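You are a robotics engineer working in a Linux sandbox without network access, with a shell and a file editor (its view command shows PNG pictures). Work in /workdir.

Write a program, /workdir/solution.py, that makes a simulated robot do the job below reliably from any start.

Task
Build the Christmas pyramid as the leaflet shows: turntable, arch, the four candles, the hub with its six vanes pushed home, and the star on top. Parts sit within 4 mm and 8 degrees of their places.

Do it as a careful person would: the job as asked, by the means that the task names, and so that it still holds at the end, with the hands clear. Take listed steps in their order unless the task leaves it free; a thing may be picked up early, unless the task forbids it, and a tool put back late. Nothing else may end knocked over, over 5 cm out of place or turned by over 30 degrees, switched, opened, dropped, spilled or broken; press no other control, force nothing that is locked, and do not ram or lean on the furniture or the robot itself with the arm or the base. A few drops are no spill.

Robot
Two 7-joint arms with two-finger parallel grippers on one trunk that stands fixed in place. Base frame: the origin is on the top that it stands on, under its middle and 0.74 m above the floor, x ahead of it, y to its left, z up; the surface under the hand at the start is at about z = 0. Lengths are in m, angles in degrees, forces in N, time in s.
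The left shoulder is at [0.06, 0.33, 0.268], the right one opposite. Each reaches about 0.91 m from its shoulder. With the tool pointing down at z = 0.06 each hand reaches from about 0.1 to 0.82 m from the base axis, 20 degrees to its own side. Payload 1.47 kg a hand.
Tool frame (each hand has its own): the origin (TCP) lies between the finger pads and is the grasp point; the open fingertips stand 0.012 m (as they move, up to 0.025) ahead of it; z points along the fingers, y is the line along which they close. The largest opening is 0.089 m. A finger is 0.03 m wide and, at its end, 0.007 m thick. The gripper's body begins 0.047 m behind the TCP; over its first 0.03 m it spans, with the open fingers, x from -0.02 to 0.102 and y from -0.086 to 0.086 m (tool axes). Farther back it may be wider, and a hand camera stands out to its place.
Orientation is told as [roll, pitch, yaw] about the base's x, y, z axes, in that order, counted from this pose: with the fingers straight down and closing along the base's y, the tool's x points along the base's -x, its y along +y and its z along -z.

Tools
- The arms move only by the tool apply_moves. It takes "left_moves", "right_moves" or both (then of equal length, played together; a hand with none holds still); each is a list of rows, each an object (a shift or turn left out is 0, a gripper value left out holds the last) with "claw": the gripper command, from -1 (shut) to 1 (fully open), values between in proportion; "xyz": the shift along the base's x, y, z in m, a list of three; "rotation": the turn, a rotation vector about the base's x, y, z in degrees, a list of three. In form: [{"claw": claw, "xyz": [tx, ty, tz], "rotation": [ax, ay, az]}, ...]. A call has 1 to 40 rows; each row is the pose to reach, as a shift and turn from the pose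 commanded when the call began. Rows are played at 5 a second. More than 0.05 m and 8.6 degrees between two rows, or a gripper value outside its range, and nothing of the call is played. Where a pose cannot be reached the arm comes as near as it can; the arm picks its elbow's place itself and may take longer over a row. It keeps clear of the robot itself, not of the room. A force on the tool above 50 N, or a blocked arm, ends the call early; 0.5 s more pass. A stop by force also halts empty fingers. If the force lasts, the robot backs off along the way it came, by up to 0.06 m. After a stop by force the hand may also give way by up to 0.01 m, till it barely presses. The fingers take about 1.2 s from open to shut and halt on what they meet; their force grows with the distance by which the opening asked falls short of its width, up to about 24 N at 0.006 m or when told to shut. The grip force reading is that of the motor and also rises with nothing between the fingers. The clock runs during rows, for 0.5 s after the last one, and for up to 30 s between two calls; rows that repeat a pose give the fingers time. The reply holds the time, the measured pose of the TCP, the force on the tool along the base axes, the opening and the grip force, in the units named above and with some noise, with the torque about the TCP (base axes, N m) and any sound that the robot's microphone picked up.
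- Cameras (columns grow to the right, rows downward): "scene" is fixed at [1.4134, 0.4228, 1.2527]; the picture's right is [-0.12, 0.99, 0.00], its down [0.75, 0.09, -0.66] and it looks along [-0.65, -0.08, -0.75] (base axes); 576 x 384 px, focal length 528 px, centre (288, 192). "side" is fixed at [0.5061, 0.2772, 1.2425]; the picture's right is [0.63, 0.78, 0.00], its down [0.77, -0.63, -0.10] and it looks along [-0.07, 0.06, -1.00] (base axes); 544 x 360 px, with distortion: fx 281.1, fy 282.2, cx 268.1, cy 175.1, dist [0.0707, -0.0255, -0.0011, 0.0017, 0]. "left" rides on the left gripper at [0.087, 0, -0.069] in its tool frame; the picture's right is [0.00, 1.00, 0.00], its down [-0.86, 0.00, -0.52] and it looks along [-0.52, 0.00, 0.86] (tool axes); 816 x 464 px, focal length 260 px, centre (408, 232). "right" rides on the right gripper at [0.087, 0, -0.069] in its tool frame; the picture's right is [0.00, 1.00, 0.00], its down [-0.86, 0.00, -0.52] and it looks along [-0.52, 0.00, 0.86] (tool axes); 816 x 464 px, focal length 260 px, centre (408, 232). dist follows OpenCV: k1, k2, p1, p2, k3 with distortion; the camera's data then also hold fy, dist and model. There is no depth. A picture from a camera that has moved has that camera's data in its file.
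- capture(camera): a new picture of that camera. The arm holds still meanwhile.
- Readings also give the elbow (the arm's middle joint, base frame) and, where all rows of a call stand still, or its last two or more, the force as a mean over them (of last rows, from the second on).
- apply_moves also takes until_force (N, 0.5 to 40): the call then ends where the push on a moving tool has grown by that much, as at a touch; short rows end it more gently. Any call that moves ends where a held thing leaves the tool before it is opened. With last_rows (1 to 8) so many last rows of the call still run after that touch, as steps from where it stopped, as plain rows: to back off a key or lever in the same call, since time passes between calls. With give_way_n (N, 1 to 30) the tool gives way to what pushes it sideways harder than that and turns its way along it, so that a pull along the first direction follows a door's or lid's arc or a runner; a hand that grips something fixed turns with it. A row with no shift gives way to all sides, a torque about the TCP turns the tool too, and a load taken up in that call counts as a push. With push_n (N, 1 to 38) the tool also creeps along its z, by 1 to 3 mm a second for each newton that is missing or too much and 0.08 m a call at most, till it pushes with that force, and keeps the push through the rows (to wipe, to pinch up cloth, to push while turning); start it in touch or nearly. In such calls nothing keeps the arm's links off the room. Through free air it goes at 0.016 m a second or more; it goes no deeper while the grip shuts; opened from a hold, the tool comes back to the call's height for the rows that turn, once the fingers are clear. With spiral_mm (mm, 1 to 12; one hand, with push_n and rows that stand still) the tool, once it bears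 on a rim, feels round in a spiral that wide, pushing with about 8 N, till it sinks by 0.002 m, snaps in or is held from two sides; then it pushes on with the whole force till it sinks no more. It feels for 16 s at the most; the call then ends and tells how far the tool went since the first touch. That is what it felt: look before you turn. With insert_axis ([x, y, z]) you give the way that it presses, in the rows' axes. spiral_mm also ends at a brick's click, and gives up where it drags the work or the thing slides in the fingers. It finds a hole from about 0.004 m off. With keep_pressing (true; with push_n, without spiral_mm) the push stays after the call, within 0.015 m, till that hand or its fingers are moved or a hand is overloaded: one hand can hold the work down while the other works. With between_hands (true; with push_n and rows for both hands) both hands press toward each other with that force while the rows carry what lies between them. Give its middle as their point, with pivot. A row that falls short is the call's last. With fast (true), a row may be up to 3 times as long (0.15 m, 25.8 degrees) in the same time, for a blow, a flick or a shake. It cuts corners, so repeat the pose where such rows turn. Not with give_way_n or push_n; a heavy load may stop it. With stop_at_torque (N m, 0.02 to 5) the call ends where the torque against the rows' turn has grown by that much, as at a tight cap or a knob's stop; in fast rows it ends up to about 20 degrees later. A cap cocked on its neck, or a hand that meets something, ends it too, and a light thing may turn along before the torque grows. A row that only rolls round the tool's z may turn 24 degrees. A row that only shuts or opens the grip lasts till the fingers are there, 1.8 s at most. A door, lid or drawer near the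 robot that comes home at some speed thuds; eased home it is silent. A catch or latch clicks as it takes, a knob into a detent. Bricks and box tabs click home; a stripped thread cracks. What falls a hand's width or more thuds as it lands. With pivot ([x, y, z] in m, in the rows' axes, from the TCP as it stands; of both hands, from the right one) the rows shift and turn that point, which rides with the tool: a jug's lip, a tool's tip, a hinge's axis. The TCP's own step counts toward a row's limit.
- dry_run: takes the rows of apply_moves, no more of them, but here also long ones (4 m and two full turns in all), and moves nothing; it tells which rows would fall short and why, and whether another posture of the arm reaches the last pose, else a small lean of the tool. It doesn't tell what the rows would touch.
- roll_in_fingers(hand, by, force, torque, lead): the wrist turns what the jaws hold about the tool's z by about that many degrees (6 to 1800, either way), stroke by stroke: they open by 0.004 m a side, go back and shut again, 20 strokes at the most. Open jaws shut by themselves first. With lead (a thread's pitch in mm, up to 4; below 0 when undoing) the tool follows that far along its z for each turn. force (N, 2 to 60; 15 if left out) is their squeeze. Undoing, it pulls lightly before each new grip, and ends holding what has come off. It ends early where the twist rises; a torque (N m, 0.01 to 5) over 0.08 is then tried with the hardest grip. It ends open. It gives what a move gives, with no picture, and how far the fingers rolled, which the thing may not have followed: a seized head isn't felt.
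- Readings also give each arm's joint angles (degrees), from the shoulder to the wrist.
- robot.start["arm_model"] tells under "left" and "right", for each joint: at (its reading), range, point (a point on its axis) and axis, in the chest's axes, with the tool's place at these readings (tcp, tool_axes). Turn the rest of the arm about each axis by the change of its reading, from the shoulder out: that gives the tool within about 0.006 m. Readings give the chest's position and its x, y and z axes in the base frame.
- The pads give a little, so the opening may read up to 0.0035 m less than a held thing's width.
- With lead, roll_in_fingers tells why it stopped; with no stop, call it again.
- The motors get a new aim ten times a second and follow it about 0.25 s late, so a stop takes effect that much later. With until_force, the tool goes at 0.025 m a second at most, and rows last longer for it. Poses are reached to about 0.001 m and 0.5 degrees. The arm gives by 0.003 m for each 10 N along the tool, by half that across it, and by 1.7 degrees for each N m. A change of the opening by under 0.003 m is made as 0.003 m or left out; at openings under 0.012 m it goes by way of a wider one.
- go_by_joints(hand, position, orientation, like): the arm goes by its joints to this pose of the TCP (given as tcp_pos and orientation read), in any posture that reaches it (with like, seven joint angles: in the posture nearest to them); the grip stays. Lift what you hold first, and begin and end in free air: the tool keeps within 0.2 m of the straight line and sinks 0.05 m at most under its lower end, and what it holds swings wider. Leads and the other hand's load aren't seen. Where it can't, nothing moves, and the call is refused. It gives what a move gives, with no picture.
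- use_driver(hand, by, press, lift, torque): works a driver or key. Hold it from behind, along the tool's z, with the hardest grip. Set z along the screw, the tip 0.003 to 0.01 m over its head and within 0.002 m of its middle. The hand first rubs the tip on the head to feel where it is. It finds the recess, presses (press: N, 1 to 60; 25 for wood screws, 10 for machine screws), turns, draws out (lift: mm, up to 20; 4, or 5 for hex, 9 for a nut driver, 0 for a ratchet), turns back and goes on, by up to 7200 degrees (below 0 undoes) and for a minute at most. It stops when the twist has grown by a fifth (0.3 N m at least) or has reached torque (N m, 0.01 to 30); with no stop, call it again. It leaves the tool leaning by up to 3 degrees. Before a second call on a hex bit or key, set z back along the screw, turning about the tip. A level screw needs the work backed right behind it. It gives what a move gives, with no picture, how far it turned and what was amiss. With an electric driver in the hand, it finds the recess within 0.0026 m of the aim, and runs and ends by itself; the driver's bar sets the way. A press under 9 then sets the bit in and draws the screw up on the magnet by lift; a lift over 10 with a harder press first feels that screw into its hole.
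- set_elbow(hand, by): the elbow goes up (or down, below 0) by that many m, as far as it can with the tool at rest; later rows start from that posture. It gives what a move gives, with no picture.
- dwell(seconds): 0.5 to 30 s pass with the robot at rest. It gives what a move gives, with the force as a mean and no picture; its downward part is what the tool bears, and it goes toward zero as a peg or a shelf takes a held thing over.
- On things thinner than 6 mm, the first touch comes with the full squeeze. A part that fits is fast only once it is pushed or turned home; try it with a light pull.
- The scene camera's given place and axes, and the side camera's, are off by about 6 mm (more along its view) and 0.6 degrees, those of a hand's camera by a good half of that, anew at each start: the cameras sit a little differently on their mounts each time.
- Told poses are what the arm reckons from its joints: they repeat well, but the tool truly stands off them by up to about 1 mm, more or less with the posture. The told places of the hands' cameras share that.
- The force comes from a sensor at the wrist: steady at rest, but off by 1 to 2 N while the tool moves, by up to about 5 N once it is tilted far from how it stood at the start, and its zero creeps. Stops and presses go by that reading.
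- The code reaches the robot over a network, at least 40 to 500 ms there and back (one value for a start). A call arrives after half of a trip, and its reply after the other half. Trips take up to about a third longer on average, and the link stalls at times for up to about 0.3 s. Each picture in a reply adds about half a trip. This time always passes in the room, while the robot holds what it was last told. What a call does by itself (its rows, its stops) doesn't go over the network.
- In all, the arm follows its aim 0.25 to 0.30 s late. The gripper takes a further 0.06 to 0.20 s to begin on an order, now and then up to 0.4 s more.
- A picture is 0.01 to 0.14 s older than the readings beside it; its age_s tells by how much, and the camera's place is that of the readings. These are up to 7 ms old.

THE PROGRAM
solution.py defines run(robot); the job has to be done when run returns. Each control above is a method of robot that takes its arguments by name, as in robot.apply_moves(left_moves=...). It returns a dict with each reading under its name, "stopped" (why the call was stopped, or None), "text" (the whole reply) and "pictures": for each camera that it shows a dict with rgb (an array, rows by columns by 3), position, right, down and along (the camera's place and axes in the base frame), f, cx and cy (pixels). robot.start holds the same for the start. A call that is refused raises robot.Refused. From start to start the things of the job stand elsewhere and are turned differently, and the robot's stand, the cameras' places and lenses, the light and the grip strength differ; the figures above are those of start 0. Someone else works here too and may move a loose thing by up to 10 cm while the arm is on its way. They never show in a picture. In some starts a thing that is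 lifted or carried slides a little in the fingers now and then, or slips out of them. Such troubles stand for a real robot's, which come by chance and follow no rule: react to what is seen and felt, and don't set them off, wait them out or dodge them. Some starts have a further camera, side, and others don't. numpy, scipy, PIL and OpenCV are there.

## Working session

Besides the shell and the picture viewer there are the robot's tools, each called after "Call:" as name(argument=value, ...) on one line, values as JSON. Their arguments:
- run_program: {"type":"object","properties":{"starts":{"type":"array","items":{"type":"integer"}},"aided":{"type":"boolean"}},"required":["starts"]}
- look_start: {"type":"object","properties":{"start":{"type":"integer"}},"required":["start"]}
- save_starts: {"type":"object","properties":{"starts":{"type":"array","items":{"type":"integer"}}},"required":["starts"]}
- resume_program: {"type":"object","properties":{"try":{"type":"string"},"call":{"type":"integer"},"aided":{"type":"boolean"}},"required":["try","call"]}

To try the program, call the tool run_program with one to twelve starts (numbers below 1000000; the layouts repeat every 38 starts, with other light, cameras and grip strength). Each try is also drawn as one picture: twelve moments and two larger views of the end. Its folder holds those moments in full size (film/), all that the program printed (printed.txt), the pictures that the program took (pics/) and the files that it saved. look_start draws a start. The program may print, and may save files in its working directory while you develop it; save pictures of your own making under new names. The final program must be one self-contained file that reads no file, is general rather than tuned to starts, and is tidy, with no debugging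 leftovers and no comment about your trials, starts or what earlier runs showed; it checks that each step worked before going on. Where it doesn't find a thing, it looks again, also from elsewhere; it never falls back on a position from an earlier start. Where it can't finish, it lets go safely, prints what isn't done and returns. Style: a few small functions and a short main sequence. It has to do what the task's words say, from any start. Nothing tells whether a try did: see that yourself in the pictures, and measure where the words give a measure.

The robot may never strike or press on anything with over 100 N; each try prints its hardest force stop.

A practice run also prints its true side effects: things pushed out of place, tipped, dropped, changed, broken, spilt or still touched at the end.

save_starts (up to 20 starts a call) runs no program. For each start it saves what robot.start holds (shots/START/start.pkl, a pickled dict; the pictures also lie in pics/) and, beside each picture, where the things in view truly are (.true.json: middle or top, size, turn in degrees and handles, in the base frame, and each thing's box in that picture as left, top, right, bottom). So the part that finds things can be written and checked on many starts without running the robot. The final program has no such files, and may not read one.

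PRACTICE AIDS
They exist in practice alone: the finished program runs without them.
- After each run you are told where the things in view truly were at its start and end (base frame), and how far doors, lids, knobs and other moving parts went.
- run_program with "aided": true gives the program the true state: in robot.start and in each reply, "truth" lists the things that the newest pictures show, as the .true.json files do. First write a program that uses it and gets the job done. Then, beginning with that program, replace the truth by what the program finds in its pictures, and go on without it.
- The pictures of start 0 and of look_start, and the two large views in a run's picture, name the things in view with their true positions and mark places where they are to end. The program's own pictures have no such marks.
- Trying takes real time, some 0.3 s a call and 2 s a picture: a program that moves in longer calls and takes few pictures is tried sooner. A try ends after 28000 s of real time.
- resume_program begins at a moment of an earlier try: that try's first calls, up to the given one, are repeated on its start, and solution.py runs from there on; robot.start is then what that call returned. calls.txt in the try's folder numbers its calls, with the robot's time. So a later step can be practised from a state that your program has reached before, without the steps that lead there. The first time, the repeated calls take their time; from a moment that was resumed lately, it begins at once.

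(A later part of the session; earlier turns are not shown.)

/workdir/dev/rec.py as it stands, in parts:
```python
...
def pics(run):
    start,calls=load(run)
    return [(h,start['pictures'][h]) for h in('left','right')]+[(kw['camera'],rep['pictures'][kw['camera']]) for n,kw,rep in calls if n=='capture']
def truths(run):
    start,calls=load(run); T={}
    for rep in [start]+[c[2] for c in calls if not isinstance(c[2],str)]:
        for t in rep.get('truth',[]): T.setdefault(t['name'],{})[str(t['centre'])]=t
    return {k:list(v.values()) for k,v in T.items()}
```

View /workdir/tmp/a.png

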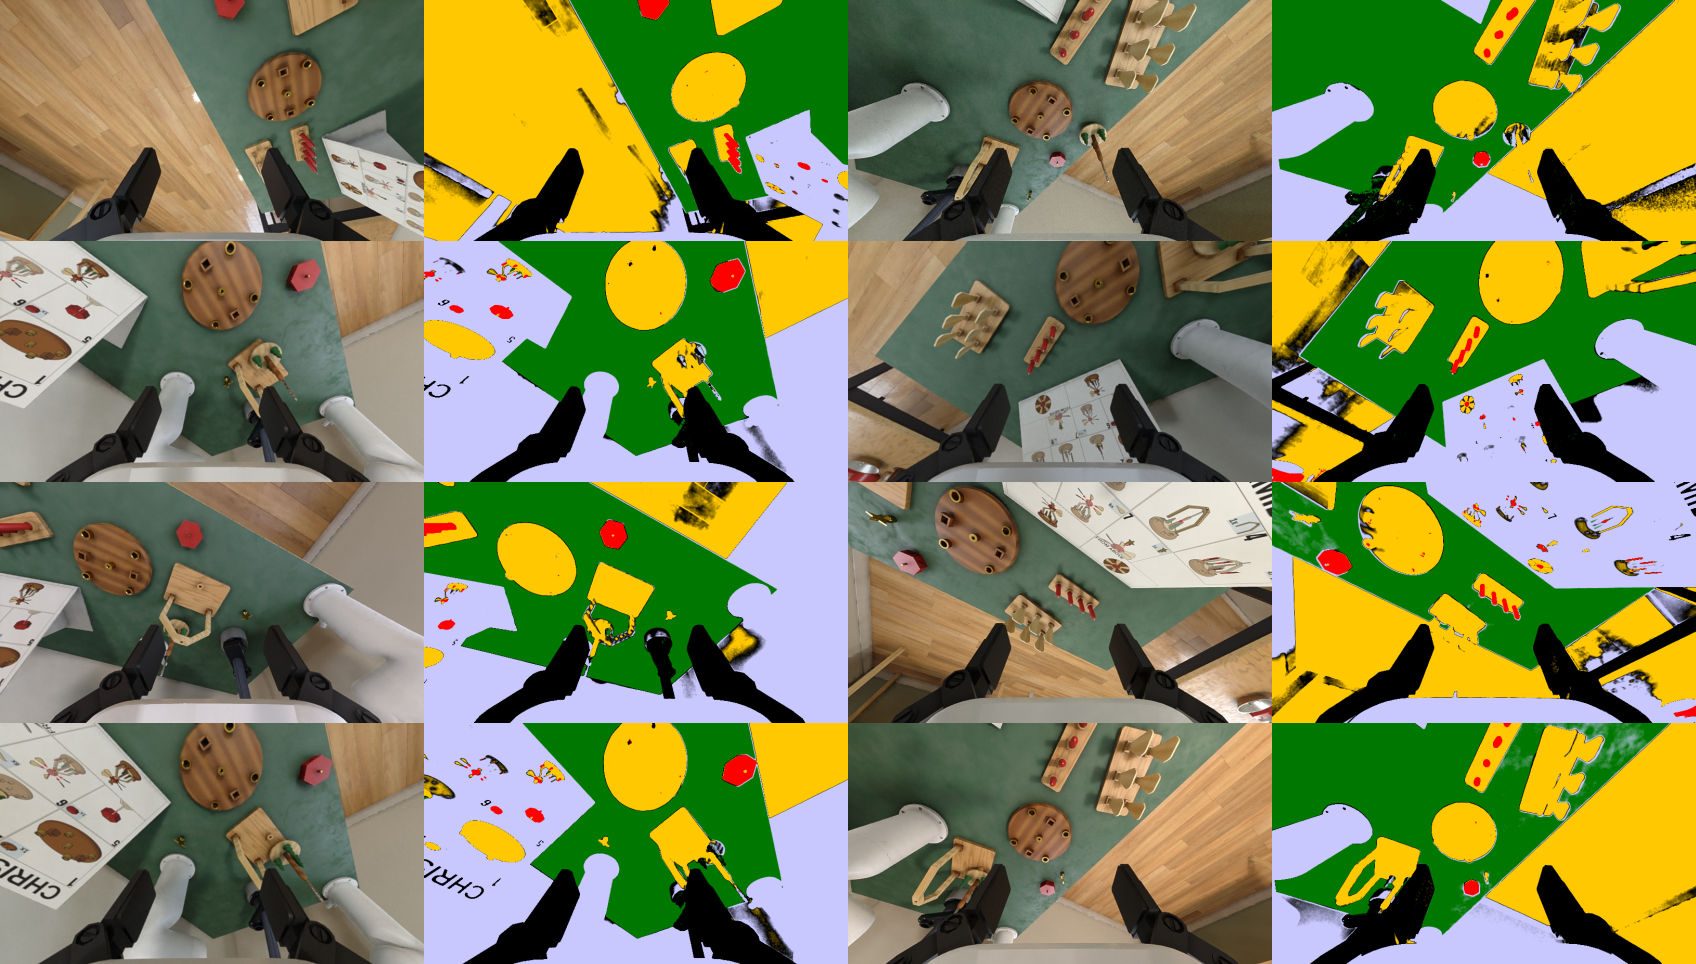

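```bash
cd /workdir && ls && ls runs && wc -l src/*.py dev/*.py && cat src/1_geometry.py src/2_things.py
```

```text
dev
pics
runs
shots
solution.py
src
start0
tmp
003_start2
004_start0
005_start0
006_start2
007_start0
008_start0
009_start0
010_start2
011_start2
012_start2
013_start2
014_start2
015_start2
016_start2
017_start24
018_start38
018_start40
018_start50
018_start57
018_start58
018_start61
018_start69
018_start75
  155 src/1_geometry.py
   42 src/2_things.py
  139 src/3_sight.py
  241 src/4_motion.py
   50 dev/base.py
   11 dev/caps.py
   91 dev/core.py
   17 dev/ex1.py
   44 dev/ex2.py
   46 dev/ex3.py
   41 dev/ex4.py
   30 dev/kin.py
   78 dev/meas.py
   11 dev/p1.py
   14 dev/p2.py
   23 dev/p3.py
   13 dev/p4.py
   12 dev/p5.py
    6 dev/p6.py
   10 dev/p7.py
   16 dev/rec.py
   16 dev/sheet.py
   12 dev/survey.py
   49 dev/tail.py
    8 dev/truth.py
   94 dev/vis.py
 1269 total
"""Builds the Christmas pyramid from the parts on the table, as the leaflet shows.

Every thing is a small solid model. It is found by its colour in the pictures of the hand cameras
and then fitted to their edges; the same models keep the arms clear. Lengths are in mm, angles in
degrees, and a pose is a 4 x 4 matrix.
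"""
import itertools

import cv2
import numpy as np
from numpy.linalg import inv, norm
from scipy.sparse.csgraph import dijkstra
from scipy.spatial.distance import cdist
from scipy.spatial.transform import Rotation


class Trouble(Exception):
    """A step did not work."""


# ---------------------------------------------------------------- geometry

def pose(at=(0, 0, 0), turn=(0, 0, 0)):
    T = np.eye(4)
    T[:3, :3], T[:3, 3] = Rotation.from_rotvec(turn, degrees=True).as_matrix(), at
    return T


def pose_of_axes(at, axes):
    return pose(at, Rotation.from_matrix(np.transpose(axes)).as_rotvec(degrees=True))


def shift(x=0, y=0, z=0):
    return pose((x, y, z))


def turn(x=0, y=0, z=0):
    return pose(turn=(x, y, z))


def turn_of(T):
    return Rotation.from_matrix(T[..., :3, :3]).as_rotvec(degrees=True)


def yaw_of(T):
    return np.degrees(np.arctan2(T[1, 0], T[0, 0]))


def apply(T, points):
    return np.asarray(points) @ np.swapaxes(T[..., :3, :3], -1, -2) + T[..., None, :3, 3]


def unit(v):
    return v / np.maximum(norm(v, axis=-1, keepdims=True), 1e-9)


class Frame:
    """A pose within a parent frame. With a shape it is a thing that is seen and kept clear of."""

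    def __init__(self, local=np.eye(4), parent=None, shape=None):
        self.local, self.parent, self.shape = local, parent, shape

    @property
    def pose(self):
        return self.parent.pose @ self.local if self.parent else self.local

    def rides_on(self, frame):
        return self is frame or bool(self.parent and self.parent.rides_on(frame))

    def attach(self, parent):
        self.local, self.parent = inv(parent.pose) @ self.pose if parent else self.pose, parent


class Shape:
    """Convex solids, each a stack of corner loops, and marks: (loop, normal) drawn on their faces."""

    def __init__(self, solids, marks=()):
        self.solids = [np.asarray(loops, float) for loops in solids]
        edges, planes = zip(*map(self.edges_and_planes, self.solids))
        self.planes = np.vstack(planes)
        self.first = np.cumsum([0] + [len(p) for p in planes[:-1]])
        corners = np.vstack([loops.reshape(-1, 3) for loops in self.solids])
        self.centre = (corners.min(0) + corners.max(0)) / 2
        self.radius = norm(corners - self.centre, axis=1).max()
        edges = np.vstack(edges)
        middle, seam = edges[:, :2].mean(1), False
        for face, across in ((edges[:, 2], edges[:, 3]), (edges[:, 3], edges[:, 2])):
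            under, over = (self.distance(middle + 0.6 * across + k * face) for k in (-0.6, 0.6))
            seam = seam | ((under < 0) & (over > 0))
        drawn = [np.stack([loop, np.roll(loop, -1, 0), loop * 0 + n, loop * 0 + n], 1) for loop, n in marks]
        self.start, self.end, self.face1, self.face2 = np.vstack([edges[~seam], *drawn]).transpose(1, 0, 2)
        self.sharp = (self.face1 * self.face2).sum(1) < 0.6
        self.sharp[(~seam).sum():] = True

    @staticmethod
    def edges_and_planes(loops):
        """Edges as (start, end, normal, normal) and bounding planes as (normal, offset)."""
        after = np.roll(loops, -1, 1)
        sides = unit(np.cross(after[:-1] - loops[1:], after[1:] - loops[:-1]))
        caps = unit(np.cross(loops, after).sum(1))[[0, -1], None].repeat(loops.shape[1], 1)
        faces, on = np.vstack([caps[:1], sides, caps[1:]]), np.vstack([loops[:1], loops])
        faces *= np.sign(((on - loops.mean((0, 1))) * faces).sum(2))[..., None]
        around = np.stack([loops, after, faces[:-1], faces[1:]], 2)
        along = np.stack([loops[:-1], loops[1:], faces[1:-1], np.roll(faces[1:-1], 1, 1)], 2)
        planes = np.dstack([faces, (faces * on).sum(2)]).reshape(-1, 4)
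        return np.vstack([around, along]).reshape(-1, 4, 3), np.unique(planes.round(5), axis=0)

    def distance(self, points):
        """A lower bound of each point's distance from the shape, below zero inside it."""
        return np.maximum.reduceat(points @ self.planes[:, :3].T - self.planes[:, 3], self.first, 1).min(1)

    def hides(self, eye, points):
        """Which of the points have the shape between them and the eye."""
        rays = points - eye
        hidden = norm(np.cross(unit(rays), self.centre - eye), axis=1) < self.radius
        rate = rays[hidden] @ self.planes[:, :3].T + 1e-9
        cut = (self.planes[:, 3] - 0.2 - self.planes[:, :3] @ eye) / rate
        enters = np.maximum.reduceat(np.where(rate < 0, cut, 0), self.first, 1).clip(0)
        leaves = np.minimum.reduceat(np.where(rate > 0, cut, 1), self.first, 1).clip(None, 1)
        hidden[hidden] = (enters < leaves).any(1)
        return hidden


def ring(r, z, x=0, y=0, n=24):
    a = (np.arange(n) + 0.5) * 2 * np.pi / n
    return np.c_[x + r * np.cos(a), y + r * np.sin(a), np.full(n, z)]


def oblong(w, d, z, x=0, y=0):
    return np.array([(x + i * w / 2, y + j * d / 2, z) for i, j in ((1, 1), (-1, 1), (-1, -1), (1, -1))])


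def lathe(profile, x=0, y=0, n=24):
    return np.array([ring(r, z, x, y, n) for r, z in profile])


def box(w, d, z0, z1, x=0, y=0):
    return np.array([oblong(w, d, z, x, y) for z in (z0, z1)])


def slab(w, d, height=12, corner=6):
    """A board with rounded corners."""
    loops = lathe([(corner, 0), (corner, height)], n=16)
    return loops + np.sign(loops) * (w / 2 - corner, d / 2 - corner, 0)


def plate(outline, thickness, y=0):
    """An outline in the x-z plane, given a thickness."""
    return np.array([[(x, y + side * thickness / 2, z) for x, z in outline] for side in (-1, 1)])


def mirrored(half):
    return half + [(-x, z) for x, z in reversed(half)]


# ---------------------------------------------------------------- the things, each with its foot at z = 0

UP = (0, 0, 1)
SIDES = (-1, 1)
CUPS = [(57.3 * i, 57.3 * j) for i in SIDES for j in SIDES]
COLLARS = (-63, -21, 21, 63)
HOUSINGS = [(x, 25 * j) for j in SIDES for x in (-60, 0, 60)]
SLOTS = [turn(z=a) @ shift(28, 0, 14) @ turn(x=35) @ turn(y=90) @ turn(z=-90) for a in range(0, 360, 60)]
TREES = [(31 * np.cos(a), 31 * np.sin(a)) for a in np.radians((90, 210, 330))]
BOUGHS = ([(12.4, 33), (4.7, 48)], [(9.9, 48), (3.4, 65)], [(6.9, 65), (0.3, 82)])

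BASE = Shape(
    [lathe([(99.8, 1), (99.8, 12.4), (95.8, 20)], n=64), lathe([(9, 20), (9, 38)]),
     *(box(20.4, 22.2, 20, 38, 64 * i) for i in SIDES), *(lathe([(10.85, 20), (10.85, 34)], *c) for c in CUPS)],
    [(ring(3.3, 38), UP), *((oblong(12.8, 14.8, 38, 64 * i), UP) for i in SIDES),
     *((ring(7.5, 34, *c), UP) for c in CUPS)])
TURNTABLE = Shape(
    [lathe([(46, 20), (46, 26)], n=48), lathe([(6.9, 26), (6.9, 128), (3.5, 136)]), lathe([(3, 0), (3, 20)], n=12),
     lathe([(3, 136), (3, 191.5), (1.2, 196)], n=12), *(lathe(b, *t, n=16) for t in TREES for b in BOUGHS)])
ARCH = Shape(
    [box(32, 14, 150, 164),
     *(plate([(58 * i, 0), (70 * i, 0), (70 * i, 106), (58 * i, 100.5)], 14) for i in SIDES),
     *(plate([(58 * i, 100.5), (70 * i, 106), (16 * i, 164), (16 * i, 150)], 14) for i in SIDES)],
    [(ring(3.55, 164), UP)])
CANDLE = Shape([lathe([(7, 0), (7, 66), (1.3, 74.5)])])
HUB = Shape(
    [lathe([(32.33, 0), (32.33, 26)], n=6), lathe([(2.9, 26), (2.9, 38)], n=12)],
    [(apply(slot, oblong(12.6, 3.6, 0)), slot[:3, 2]) for slot in SLOTS])
VANE = Shape([plate(mirrored([(6, 18), (21, 73.5), (14, 86)]), 3), box(12, 3, 0, 18)])
STAR = Shape(
    [lathe([(7.8, 0), (7.8, 13.5), (2, 22)]),
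     *(apply(shift(z=30) @ turn(y=a), plate([(0, 0), (5.3, 7.3), (0, 21), (-5.3, 7.3)], 4)) for a in range(0, 360, 72))])
BOARD = Shape(
    [slab(180, 130), lathe([(8, 12), (8, 30)], 0, -35), *(box(20.4, 22.2, 12, 30, 64 * i, 45) for i in SIDES)])
BLOCK = Shape([slab(170, 55), *(lathe([(11, 12), (11, 24)], x) for x in COLLARS)])
RACK = Shape([slab(188, 94), *(box(20, 11, 12, 24, *h) for h in HOUSINGS)])
LEAFLET = Shape([[oblong(420, 3, 0, 0, -95), oblong(420, 3, 265, 0, 38)], box(420, 190, 0, 2)])
TRUNK = Shape(
    [lathe([(75, 0), (75, 140)], n=12), lathe([(30, 140), (30, 900)], n=12),
     *(lathe([(66, 0), (66, 300)], 60, 330 * i, n=12) for i in SIDES)])
```

```bash
cd /workdir && cat src/3_sight.py src/4_motion.py
```

```text
# ---------------------------------------------------------------- sight

DOWN = turn(y=180)
CAMERA = shift(86.8, 0, -69.8) @ turn(y=-31.13) @ turn(z=90)


def looking(target, distance, heading, dip):
    """The tool pose whose camera sees the target from that distance, heading and dip."""
    camera = shift(*target) @ turn(z=heading) @ turn(y=90 + dip) @ turn(z=90) @ shift(z=-distance)
    return camera @ inv(CAMERA)


class View:
    """One picture of a hand camera."""

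    def __init__(self, picture, mount):
        told = pose_of_axes(np.multiply(picture["position"], 1000), [picture[k] for k in ("right", "down", "along")])
        self.tool = told @ inv(CAMERA)
        self.camera = Frame(self.tool @ mount)
        self.f, self.centre = picture["f"], np.array([picture["cx"], picture["cy"]]) - 0.5
        self.rgb = np.asarray(picture["rgb"], np.float32) / 255
        self.size = np.array(self.rgb.shape[1::-1])
        self.lab = cv2.cvtColor(self.rgb, cv2.COLOR_RGB2Lab)
        slope = cv2.Sobel(self.lab, -1, 1, 0) / 8 + 1j * cv2.Sobel(self.lab, -1, 0, 1) / 8
        grain = (slope ** 2).sum(2)
        grain /= np.abs(grain) + 6
        self.grain = np.dstack([grain.real, grain.imag]).astype(np.float32)

    def project(self, points):
        local = apply(inv(self.camera.pose), points)
        return self.f * local[..., :2] / np.maximum(local[..., 2:], 1) + self.centre


def sample(image, pixels):
    pixels = np.asarray(pixels, np.float32).clip(-9, 9999)
    return cv2.remap(image, pixels[..., 0], pixels[..., 1], cv2.INTER_LINEAR)


def outline(view, thing, scene):
    """Points on the thing's visible edges, in its own frame, and the edges' normals in the picture."""
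    shape, T, eye = thing.shape, thing.pose, view.camera.pose[None, :3, 3]
    front1, front2 = (((apply(inv(T), eye) - shape.start) * n).sum(1) > 0 for n in (shape.face1, shape.face2))
    shown = (front1 != front2) | (front1 & shape.sharp)
    start, end = shape.start[shown], shape.end[shown]
    length = norm(view.project(apply(T, start)) - view.project(apply(T, end)), axis=1).clip(1e-6, 600)
    marks = np.arange(1.25, length.sum(), 2.5)
    k = np.searchsorted(length.cumsum(), marks)
    points = end[k] + (start - end)[k] * ((length.cumsum()[k] - marks) / length[k])[:, None]
    pixels = view.project(apply(T, points))
    along = unit(view.project(apply(T, points + unit(end - start)[k])) - pixels)
    seen = ((pixels > 4) & (pixels < view.size - 5)).all(1)
    for other in dict.fromkeys([thing, *scene]):
        back = inv(other.pose)
        seen[seen] = ~other.shape.hides(apply(back, eye)[0], apply(back @ T, points[seen]))
    return points[seen], along[seen, ::-1] * (1, -1)


def outlines(views, things, scene):
    found = [(view, thing, *outline(view, thing, scene)) for view in views for thing in things]
    return [item for item in found if len(item[2]) > 3]


def agreement(grain, pixels, normals):
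    """How clearly the picture has an edge of the expected direction at each pixel, from -1 to 1."""
    doubled = np.c_[normals[:, 0] ** 2 - normals[:, 1] ** 2, 2 * normals[:, 0] * normals[:, 1]]
    return (sample(grain, pixels) * doubled).sum(-1)


def support(views, things, scene):
    """How well the pictures bear out the things' poses; zero if too little of them is in view."""
    scores = [agreement(view.grain, view.project(apply(thing.pose, points))[None], normals)[0]
              for view, thing, points, normals in outlines(views, things, scene)]
    return sum(s.sum() for s in scores) / max(25, sum(map(len, scores)))


def scan(views, things, scene, frame, spans, step=1.5):
    """Moves the frame to the best of a grid of poses: spans gives x, y, z and the turns about them."""
    edges = outlines(views, things, scene)
    if not edges:
        return
    T = frame.pose
    lever = max(norm(apply(inv(T) @ thing.pose, points), axis=1).mean() for _, thing, points, _ in edges)
    steps = [step] * 3 + [np.degrees(step / lever)] * 3
    grid = np.array(list(itertools.product(*(np.linspace(-s, s, 2 * int(np.ceil(s / d)) + 1)
                                             for s, d in zip(spans, steps)))))
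    moves = np.tile(np.eye(4), (len(grid), 1, 1))
    moves[:, :3, :3], moves[:, :3, 3] = Rotation.from_rotvec(grid[:, 3:], degrees=True).as_matrix(), grid[:, :3]
    score = 0
    for view, thing, points, normals in edges:
        every = 1 + len(points) // 120
        moved = T @ (inv(moves) if frame is view.camera else moves) @ inv(T) @ thing.pose
        pixels = view.project(apply(moved, points[::every]))
        score = score + every * agreement(cv2.GaussianBlur(view.grain, (0, 0), 1.2), pixels, normals[::every]).sum(1)
    frame.local = frame.local @ moves[np.argmax(score)]


def nearest_edges(view, pixels, normals, reach):
    """The distance along each normal to the picture's nearest clear edge, and a weight for it."""
    steps = np.arange(-reach - 1.5, reach + 1.51, 0.5)
    lines = pixels[:, None] + steps[:, None] * normals[:, None]
    profile = sum(sample(view.lab, lines + k * normals[:, None, ::-1] * (1, -1)) for k in (-1, 0, 1)) / 3
    slope = norm(profile[:, 4:] + profile[:, 3:-1] - profile[:, 1:-3] - profile[:, :-4], axis=2) / 3
    before, peak, after, steps = slope[:, :-2], slope[:, 1:-1], slope[:, 2:], steps[3:-3]
    merit = ((peak >= before) & (peak > after)) * np.sqrt(peak) * np.exp(-(steps / reach) ** 2)
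    best = np.arange(len(pixels)), merit.argmax(1)
    offset = steps[best[1]] + (before - after)[best] / 4 / np.minimum((before - 2 * peak + after)[best], -1e-6)
    return offset, (merit[best] > 0) * np.clip((peak[best] - 1) / 4, 0, 1)


def edge_equations(view, thing, points, normals, frames, reach):
    """How the frames' shifts and turns move each outline point across its edge, and how far off it is."""
    world, camera = apply(thing.pose, points), view.camera.pose
    local = apply(inv(camera), world)
    slope = np.c_[normals, -(normals * local[:, :2]).sum(1) / local[:, 2]] * view.f / local[:, 2:] @ camera[:3, :3].T
    columns = []
    for frame in frames:
        T, sign = frame.pose, thing.rides_on(frame) - view.camera.rides_on(frame)
        columns += [sign * slope @ T[:3, :3], sign * np.radians(np.cross(world - T[:3, 3], slope)) @ T[:3, :3]]
    return np.hstack(columns), *nearest_edges(view, view.project(world), normals, reach)


def fit(views, things, scene, freedom, reaches=(4, 3, 2, 1.5, 1.5)):
    """Fits the things' outlines to the pictures. freedom: {frame: spread of its six coordinates}."""
    spread, total = np.concatenate(list(freedom.values())), 0
    for i, reach in enumerate(reaches):
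        if i % 2 == 0:
            edges = outlines(views, things, scene)
        if not edges:
            return
        J, offset, weight = map(np.concatenate, zip(*(edge_equations(*edge, freedom, reach) for edge in edges)))
        J, step = J * spread, np.zeros(len(spread))
        for _ in range(5):
            w = weight / (1 + ((J @ step - offset) / (0.3 * reach)) ** 2)
            step = np.linalg.solve(J.T * w @ J + np.eye(len(spread)), J.T @ (w * offset) - total)
        total = total + step
        for frame, move in zip(freedom, (step * spread).reshape(-1, 6)):
            frame.local = frame.local @ pose(move[:3], move[3:])


# ---------------------------------------------------------------- arms

OPEN = 89
HOME = np.array([0, -30, 0, 118, 0, 92, 0])


class Linkage:
    """The kinematics of one arm, for many postures at a time."""

    def __init__(self, start, name):
        model = start["arm_model"][name]
        chest = pose_of_axes(np.multiply(start["chest position"], 1000), start["chest axes"])
        self.zero, (self.low, self.high) = np.array(model["at"]), np.transpose(model["range"])
        self.points = apply(chest, np.multiply(model["point"], 1000))
        self.axes = unit(np.array(model["axis"]) @ chest[:3, :3].T)
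        self.tool = chest @ pose_of_axes(np.multiply(model["tcp"], 1000), model["tool_axes"])
        self.screws = np.zeros((7, 4, 4))
        self.screws[:, :3, :3] = np.cross(np.eye(3), self.axes[:, None])
        self.screws[:, :3, 3] = np.cross(self.points, self.axes)

    def forward(self, postures):
        """Each posture's tool pose, joint places and joint axes."""
        angle = np.radians(np.atleast_2d(postures) - self.zero)[..., None, None]
        T = np.eye(4) + np.sin(angle) * self.screws + (1 - np.cos(angle)) * (self.screws @ self.screws)
        for i in range(1, 7):
            T[:, i] = T[:, i - 1] @ T[:, i]
        axes = (T[..., :3, :3] @ self.axes[..., None])[..., 0]
        return T[:, 6] @ self.tool, apply(T, self.points[:, None])[:, :, 0], axes

    def inverse(self, goal, postures):
        """Postures near the given ones for the tool pose, and which of them reach it."""
        postures = np.array(postures, float, ndmin=2)
        for _ in range(30):
            tool, joints, axes = self.forward(postures)
            error = np.c_[(goal - tool)[:, :3, 3] / 300, np.radians(turn_of(goal @ inv(tool)))]
            reached = norm(error, axis=1) < 1e-3
            if reached.all():
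                break
            J = np.dstack([np.cross(axes, tool[:, None, :3, 3] - joints) / 300, axes])
            step = np.degrees(J @ np.linalg.solve(J.mT @ J + 1e-3 * np.eye(6), error[..., None]))[..., 0]
            step /= np.maximum(1, np.abs(step).max(1, keepdims=True) / 30)
            postures = np.clip(postures + step, self.low + 6, self.high - 6)
        return postures, reached

    def seeds(self, goal):
        """Postures from which the inverse finds the different ways to reach the goal."""
        x, y, _ = goal[:3, 3] - self.points[0]
        bearing = np.degrees(np.arctan2(y, x)) * self.axes[0, 2]
        return np.array([(bearing - swing, 0, swing, 100, roll, 80, wrist)
                         for swing in (-60, 0, 60) for roll in (-80, 0, 80) for wrist in (-120, 0, 120)])

    def strain(self, postures):
        """A cost for twisted postures, a straight arm and joints near their limits."""
        room = np.minimum(postures - self.low, self.high - postures)
        return 0.5 * np.abs(postures[:, 2]) + 0.2 * np.abs(postures[:, 4]) + 3 * np.maximum(25 - room, 0).sum(1)


def tip_ahead(width):
    """How far the fingertips stand ahead of the TCP at this opening."""
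    return np.sqrt(55 ** 2 - (width / 2 - 8.9) ** 2) - 30.1


def fingers_shape(width):
    tip = tip_ahead(width)
    pad = mirrored([(15.3, tip - 37), (15.3, tip - 1.4), (13.9, tip)])
    shape = Shape([*(plate(pad, 6.8, (width / 2 + 3.9) * i) for i in SIDES),
                   *(box(18, 5.6, tip - 37, tip - 10, 0, (width / 2 + 10.1) * i) for i in SIDES)])
    shape.sharp[:] = False
    return shape


def gripper_shape(width):
    """The knuckles and the housing, a little oversized."""
    tip = tip_ahead(width)
    knuckles = [[oblong(36, 20, tip - 24, 0, (width / 2 + 10) * i), oblong(36, 50, -60, 0, (width / 4 + 35) * i)]
                for i in SIDES]
    return Shape([*knuckles, [oblong(58, 102, -47), oblong(76, 102, -70), oblong(76, 102, -200)]])


def gripper_balls(width):
    """Balls (x, y, z, radius) that cover the gripper and its camera."""
    tip, half = tip_ahead(width), width / 2
    side = [*((x, half + 3.5, tip - z, 7) for x in (-8, 8) for z in (7, 19, 31)), (0, half + 9, tip - 19, 9),
            (0, half + 9, tip - 38, 15), (0, half / 2 + 30, -38, 19), (0, half / 2 + 36, -60, 24),
            (0, 22, -75, 31), (0, 16, -100, 38), (0, 10, -130, 40)]
    middle = [(-38, 0, -100, 22), (-38, 0, -125, 22), (86, 0, -70, 24), (74, 0, -105, 14), (56, 0, -132, 16)]
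    return np.array(middle + [(x, y * i, z, r) for x, y, z, r in side for i in SIDES])


def crowding(gaps):
    """A cost for the gaps between a posture's balls and their surroundings."""
    return (np.maximum(25 - gaps, 0) ** 2 / 50 + 100 * np.maximum(3 - gaps, 0)).sum(-1)


class Hand:
    """One arm with its gripper and camera."""

    def __init__(self, cell, name):
        self.cell, self.name, self.linkage = cell, name, Linkage(cell.robot.start, name)
        self.mount, self.held = CAMERA, None
        self.tool = Frame()
        self.grip, self.fingers, self.housing = (Frame(parent=self.tool) for _ in range(3))
        self.read(cell.robot.start)

    def read(self, reply):
        reading = lambda key: np.array(reply[f"{self.name}_{key}"])
        orientation = Rotation.from_euler("xyz", reading("orientation"), degrees=True).as_rotvec(degrees=True)
        self.tool.local = pose(reading("tcp_pos") * 1000, orientation) @ DOWN
        self.posture, self.width = reading("joint angles"), np.clip(reading("width") * 1000, 0, OPEN)
        self.fingers.shape, self.housing.shape = fingers_shape(self.width), gripper_shape(self.width)
        return reply

    @property
    def other(self):
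        return next(hand for hand in self.cell.hands if hand is not self)

    def look(self):
        view = View(self.cell.robot.capture(camera=self.name)["pictures"][self.name], self.mount)
        self.tool.local = view.tool
        return view

    def balls(self, postures, width=None):
        """Centres and radii of balls that cover the arm, the gripper and what it holds."""
        tool, joints, _ = self.linkage.forward(postures)
        carried = gripper_balls(self.width if width is None else width)
        if self.held and width is None:
            points = apply(inv(self.tool.pose) @ self.held.pose, self.held.shape.start)
            points = points[np.unique(points // 12, axis=0, return_index=True)[1]]
            carried = np.vstack([carried, np.c_[points, np.full(len(points), 4)]])
        wrist = apply(tool, [(0, 0, -240)])[:, 0]
        links = [np.linspace(a, b, n, axis=1) for a, b, n in (
            (joints[:, 2], joints[:, 3], 2), (joints[:, 3], joints[:, 4], 7), (wrist, joints[:, 6], 3))]
        radii = np.r_[[62] * 2, [58] * 7, [46] * 3, carried[:, 3]]
        return np.hstack([*links, apply(tool, carried[:, :3])]), radii

    def gaps(self, postures, width=None, ignore=(), alone=False):
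        """The distance from each ball of each posture to the nearest thing, the table or the other arm."""
        centres, radii = self.balls(postures, width)
        points = centres.reshape(-1, 3)
        gaps = points[:, 2].copy()
        for thing in self.cell.things:
            if thing not in ignore and not thing.rides_on(self.tool) and not thing.rides_on(self.other.tool):
                local = apply(inv(thing.pose), points)
                near = norm(local - thing.shape.centre, axis=1) < thing.shape.radius + 90
                gaps[near] = np.minimum(gaps[near], thing.shape.distance(local[near]))
        if not alone:
            others, sizes = self.other.balls(self.other.posture)
            gaps = np.minimum(gaps, (cdist(points, others[0]) - sizes).min(1))
        return gaps.reshape(len(centres), -1) - radii

    def plan(self, poses, **options):
        """The cost and the posture in which to begin a straight run through the poses."""
        postures, reached = self.linkage.inverse(poses[0], [self.posture, *self.linkage.seeds(poses[0])])
        if not reached.any():
            return np.inf, None
        first = postures = postures[reached]
        cost = 0.1 * np.abs(first - self.posture).max(1)
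        for goal in poses:
            postures, reached = self.linkage.inverse(goal, postures)
            gaps = self.gaps(postures, **options)
            cost += np.where(reached & (gaps.min(1) > 0), crowding(gaps) + self.linkage.strain(postures), np.inf) / len(poses)
        return cost.min(), first[cost.argmin()]

    def leg_cost(self, start, end):
        """A cost for the straight way in joint space; it is barred if it comes too near anything."""
        postures = np.linspace(start, end, 3 + int(np.abs(end - start).max() / 3))
        gaps, tool = self.gaps(postures), self.linkage.forward(postures)[0][:, :3, 3]
        sag = min(tool[0, 2], tool[-1, 2]) - tool[:, 2].min()
        swing = norm(tool - np.linspace(tool[0], tool[-1], len(tool)), axis=1).max()
        barred = gaps.min() < min(2, gaps[0].min() - 1, gaps[-1].min() - 1) or sag > 40 or swing > 170
        return np.inf if barred else 3 * crowding(gaps - 5).sum()

    def route(self, goal, barred):
        """Postures that lead from the present one to the goal, over the top of the things."""
        stops = [self.posture, goal]
        for posture in stops[:2]:
            tool = self.linkage.forward(posture)[0][0]
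            for raised in (shift(z=70) @ tool, shift(z=150) @ tool, shift(z=260) @ tool, tool @ shift(z=-70)):
                stops += [p for p, reached in zip(*self.linkage.inverse(raised, posture)) if reached]
        for share in (0, 0.5, 1):
            between = (1 - share) * self.posture + share * goal
            folded = np.r_[between[0] + between[2], HOME[1:6], between[6]]
            stops += [folded, (between + folded) / 2]
        cost, checked = cdist(stops, stops, "chebyshev") + 40, set()
        while True:
            total, previous = dijkstra(cost, indices=0, return_predecessors=True)
            if np.isinf(total[1]):
                raise Trouble(f"the {self.name} arm finds no way")
            path = [1]
            while path[0] != 0:
                path.insert(0, previous[path[0]])
            legs = set(zip(path, path[1:])) - checked
            if not legs:
                return [stops[i] for i in path[1:]]
            for i, j in legs:
                refused = any(np.abs(np.r_[stops[i], stops[j]] - leg).max() < 8 for leg in barred)
                cost[i, j] += np.inf if refused else self.leg_cost(stops[i], stops[j])
            checked |= legs

    def travel(self, goal):
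        """Goes by the joints to the posture, keeping clear of everything."""
        barred = []
        while np.abs(goal - self.posture).max() > 0.5:
            try:
                for posture in self.route(goal, barred):
                    tool = self.linkage.forward(posture)[0][0]
                    self.command("go_by_joints", hand=self.name, position=list(tool[:3, 3] / 1000), like=list(posture),
                                 orientation=list(Rotation.from_matrix((tool @ DOWN)[:3, :3]).as_euler("xyz", degrees=True)))
                return
            except self.cell.robot.Refused:
                barred.append(np.r_[self.posture, posture])

    def go(self, *poses, **options):
        """Travels to the first pose, in a posture that suits the others too."""
        cost, posture = self.plan(poses, **options)
        if np.isinf(cost):
            raise Trouble(f"the {self.name} hand can't get there")
        self.travel(posture)

    def park(self):
        """Folds the arm away over its own side of the table."""
        self.travel(np.r_[self.parking, HOME[1:6], np.clip(self.posture[6], -120, 120)])

    def command(self, tool, **arguments):
        reply = getattr(self.cell.robot, tool)(**arguments)
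        for hand in self.cell.hands:
            hand.read(reply)
        return reply["stopped"]

    def move(self, goal, step=25, **options):
        """Moves the tool in a straight line, by so many mm a row. Tells why it stopped short, if it did."""
        way, turning = (goal - self.tool.pose)[:3, 3], turn_of(goal @ inv(self.tool.pose))
        count = int(min(38, max(norm(way) / step, norm(turning) / 7))) + 1
        rows = [{"xyz": list(way * i / count / 1000), "rotation": list(turning * i / count)}
                for i in [*range(1, count + 1), count]]
        return self.command("apply_moves", **{f"{self.name}_moves": rows}, **options)

    def jaws(self, width):
        self.command("apply_moves", **{f"{self.name}_moves": [{"claw": 2 * width / OPEN - 1}]})
```

```bash
cd /workdir && cat dev/tail.py dev/survey.py dev/rec.py dev/truth.py dev/caps.py tmp/cls.py
```

```text
# ======== development tail: records every call; can replay the first calls of an earlier try
import pickle, time, sys, contextlib, traceback, os
class Recorder:
    def __init__(s, robot, replay=None, upto=0):
        s.robot, s.Refused, s.log, s.t0 = robot, getattr(robot, 'Refused', Exception), [], time.time()
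        s.file = open('calls.pkl', 'wb') if robot is not None else None
        s.old = []
        if replay:
            with open(replay, 'rb') as f:
                try:
                    while True: s.old.append(pickle.load(f))
                except EOFError: pass
        s.start = s.old.pop(0) if replay else robot.start
        s.upto, s.n, s.truth = upto, 0, s.start.get('truth', [])
        s.save(s.start)
    def save(s, x):
        if s.file: pickle.dump(x, s.file); s.file.flush()
    def __getattr__(s, name):
        def call(**kw):
            t = time.time()
            if s.n < s.upto:
                was, okw, rep = s.old.pop(0)
                if was != name: raise SystemExit(f'replay differs at {s.n}: {was} / {name}')
            elif s.robot is None: raise SystemExit('end of replay')
            else:
                try: rep = getattr(s.robot, name)(**kw)
                except s.Refused as e: rep = str(e)
            s.save((name, kw, rep))
            if isinstance(rep, str):
                print('   REFUSED', name, rep); raise s.Refused(rep)
            s.n += 1; s.truth = rep.get('truth', s.truth)
            h = kw.get('hand') or kw.get('camera') or ('left' if 'left_moves' in kw else 'right')
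            head = f'   [{s.n} {time.time() - s.t0:.0f}s/{time.time() - t:.1f}] {name[:7]} {h}'
            if name == 'capture': print(head)
            else:
                extra = [l for l in rep['text'].split('\n') if not l.startswith(('left_', 'right_', 'time_s', 'chest', 'left joints', 'right joints'))]
                print(head, f"t={rep['time_s']}", (np.array(rep[h + '_tcp_pos']) * 1000).round(1), rep[h + '_orientation'], 'F', rep[h + '_force'], 'w', round(rep[h + '_width'] * 1000, 1),
                      np.round(rep[h + '_joint angles']).astype(int) if name[0] == 'g' else '', ' | '.join(extra)[:160])
            return rep
        return call
np.set_printoptions(precision=2, suppress=True, linewidth=200)
REPLAY = (None, 0)
plain_run = run
def run(robot):
    with open('log.txt', 'w', buffering=1) as f, contextlib.redirect_stdout(f):
        try: plain_run(Recorder(robot, *REPLAY))
        except BaseException: traceback.print_exc(file=f); raise
class Cell:
    def __init__(self, robot):
        self.robot, self.things = robot, [Frame(shape=TRUNK), Frame(shape=Shape([box(2000, 2000, 0, 270, 500)]))]
        self.hands = self.left, self.right = Hand(self, 'left'), Hand(self, 'right')
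        self.left.parking, self.right.parking = -35, -10
SURVEY = {'left': [(450, 400, -10), (480, 340, -100), (330, 250, -170), (470, 330, -260)], 'right': [(430, 30, 20), (300, -120, -100), (320, -30, -200)]}
def run(robot):
    cell = Cell(robot)
    for hand in cell.hands:
        hand.other.park()
        for x, y, yaw in SURVEY[hand.name]:
            hand.go(shift(x, y, 320) @ turn(z=yaw) @ DOWN); hand.look()
import pickle, numpy as np
def load(run):
    out=[]
    with open(f'/workdir/runs/{run}/calls.pkl','rb') as f:
        try:
            while True: out.append(pickle.load(f))
        except EOFError: pass
    return out[0], out[1:]
def pics(run):
    start,calls=load(run)
    return [(h,start['pictures'][h]) for h in('left','right')]+[(kw['camera'],rep['pictures'][kw['camera']]) for n,kw,rep in calls if n=='capture']
def truths(run):
    start,calls=load(run); T={}
    for rep in [start]+[c[2] for c in calls if not isinstance(c[2],str)]:
        for t in rep.get('truth',[]): T.setdefault(t['name'],{})[str(t['centre'])]=t
    return {k:list(v.values()) for k,v in T.items()}
import json,glob
def truth(s):
    T={}
    for f in glob.glob(f'/workdir/shots/{s}/pics/*.true.json'):
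        d=json.load(open(f))
        for t in d['things']:
            T.setdefault(t['name'],{})[str(t.get('centre'))]=t
    return {k:list(v.values()) for k,v in T.items()}
# contact sheet of captured pickles: caps.py out scale x0,y0,x1,y1 files...
import sys,pickle,cv2,numpy as np
out,sc,boxs,cols=sys.argv[1],float(sys.argv[2]),sys.argv[3],int(sys.argv[4]); ims=[]
x0,y0,x1,y1=map(int,boxs.split(','))
for f in sys.argv[5:]:
    d=pickle.load(open(f,'rb')); im=list(d['pictures'].values())[0]['rgb'][y0:y1,x0:x1]
    im=cv2.resize(im,None,fx=sc,fy=sc,interpolation=cv2.INTER_CUBIC); cv2.putText(im,f.split('/')[-1][4:-4],(4,14),0,.5,(255,255,0),1); ims.append(im)
H=max(i.shape[0] for i in ims); W=max(i.shape[1] for i in ims)
ims=[np.pad(i,((0,H-i.shape[0]),(0,W-i.shape[1]),(0,0))) for i in ims]
while len(ims)%cols: ims.append(ims[0]*0)
cv2.imwrite(out,np.vstack([np.hstack(ims[i:i+cols]) for i in range(0,len(ims),cols)])[...,::-1])
import sys; sys.path.insert(0,'/workdir/dev'); sys.path.insert(0,'/workdir/tmp')
from rec import *; import cv2
def classes(rgb):
    r,g,b=np.log(cv2.GaussianBlur(rgb.astype(np.float32)/255,(0,0),0.7)+0.05).transpose(2,0,1)
    u,v=r-g,g-b
    soft=lambda x: np.clip(x/0.08+.5,0,1)
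    green=soft(-u-0.1)*soft(0.45-v)
    red=soft(u-1.0*np.maximum(v,0)-0.2)
    warm=soft(u+v-0.38)*soft(u+0.05)*(1-red)
    white=soft(0.3-np.abs(u+v))*(1-green)*(1-red)*soft(g+1.0)
    return green,red,warm,white
ims=[]
for run,k in (('018_start38',6),('018_start40',3),('018_start50',4),('018_start57',5),('018_start58',8),('018_start61',2),('018_start69',4),('018_start75',3)):
    p=pics(run)[k][1]['rgb']; g,r,w,wh=classes(p)
    m=(g[...,None]*(0,120,0)+r[...,None]*(255,0,0)+w[...,None]*(255,200,0)+wh[...,None]*(200,200,255)).clip(0,255).astype(np.uint8)
    ims+= [cv2.resize(x,None,fx=.52,fy=.52,interpolation=cv2.INTER_AREA) for x in (p,m)]
cv2.imwrite('/workdir/tmp/a.png',np.vstack([np.hstack(ims[i:i+4]) for i in range(0,16,4)])[...,::-1])
```

```bash
cd /workdir && ls start0/pics runs/018_start40 runs/018_start40/pics && cat > tmp/sheet.py <<'E'
import sys; sys.path.insert(0,'/workdir/dev')
from rec import *; import cv2
P=pics(sys.argv[1]); ims=[cv2.resize(p['rgb'],None,fx=.66,fy=.66,interpolation=cv2.INTER_AREA) for h,p in P]
while len(ims)%3: ims.append(ims[0]*0)
cv2.imwrite('/workdir/tmp/a.png',np.vstack([np.hstack(ims[i:i+3]) for i in range(0,len(ims),3)])[...,::-1])
for k,v in truths(sys.argv[1]).items():
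    for t in v: print(k,t['centre'],t['size'],t.get('yaw'),t.get('tilt'),t.get('foot_top_z'))
E
python tmp/sheet.py 018_start40
```

```text
runs/018_start40:
calls.pkl
calls.txt
film
film.png
log.txt
pics
printed.txt
solution.py

runs/018_start40/pics:
000_left.json
000_left.png
000_right.json
000_right.png
000_scene.json
000_scene.png
000_side.json
000_side.png
003_left.json
003_left.png
006_left.json
006_left.png
008_left.json
008_left.png
011_left.json
011_left.png
015_right.json
015_right.png
018_right.json
018_right.png
020_right.json
020_right.png

start0/pics:
000_left.json
000_left.png
000_right.json
000_right.png
000_scene.json
000_scene.png
000_side.json
000_side.png
pyramid turntable [0.554, 0.129, 0.098] [0.092, 0.092, 0.196] -54.0 0 [0.0, 0.196]
pyramid arch [0.141, 0.098, 0.094] [0.14, 0.014, 0.164] 53.0 0 [0.012, 0.176]
pyramid hub [0.412, 0.026, 0.019] [0.056, 0.065, 0.038] 29.0 0 [0.0, 0.039]
pyramid star [0.236, -0.185, 0.026] [0.04, 0.016, 0.051] 44.0 0 [0.0, 0.051]
pyramid vane [0.679, 0.304, 0.055] [0.086, 0.042, 0.003] -19.0 93 [0.012, 0.098]
pyramid vane [0.699, 0.361, 0.055] [0.086, 0.042, 0.003] -19.0 93 [0.012, 0.098]
pyramid vane [0.719, 0.417, 0.055] [0.086, 0.042, 0.003] -19.0 93 [0.012, 0.098]
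pyramid vane [0.632, 0.321, 0.055] [0.086, 0.042, 0.003] -19.0 93 [0.012, 0.098]
pyramid vane [0.652, 0.377, 0.055] [0.086, 0.042, 0.003] -19.0 93 [0.012, 0.098]
pyramid vane [0.672, 0.434, 0.055] [0.086, 0.042, 0.003] -19.0 93 [0.012, 0.098]
pyramid candle [0.496, 0.397, 0.049] [0.014, 0.014, 0.074] 45.0 0 [0.012, 0.086]
pyramid candle [0.526, 0.427, 0.049] [0.014, 0.014, 0.074] 45.0 0 [0.012, 0.086]
pyramid candle [0.555, 0.456, 0.049] [0.014, 0.014, 0.074] 45.0 0 [0.012, 0.086]
pyramid candle [0.585, 0.486, 0.049] [0.014, 0.014, 0.074] 45.0 0 [0.012, 0.086]
candle block [0.54, 0.442, 0.012] [0.17, 0.055, 0.024] 45.0 0 [0.0, 0.024]
pyramid base [0.4, 0.237, 0.019] [0.2, 0.2, 0.038] 45.0 0 [0.0, 0.038]
parts board [0.177, 0.071, 0.015] [0.18, 0.13, 0.03] 53.0 0 [0.0, 0.03]
leaflet [0.54, 0.681, 0.133] [0.42, 0.193, 0.265] 53.0 0 [0.0, 0.265]
```

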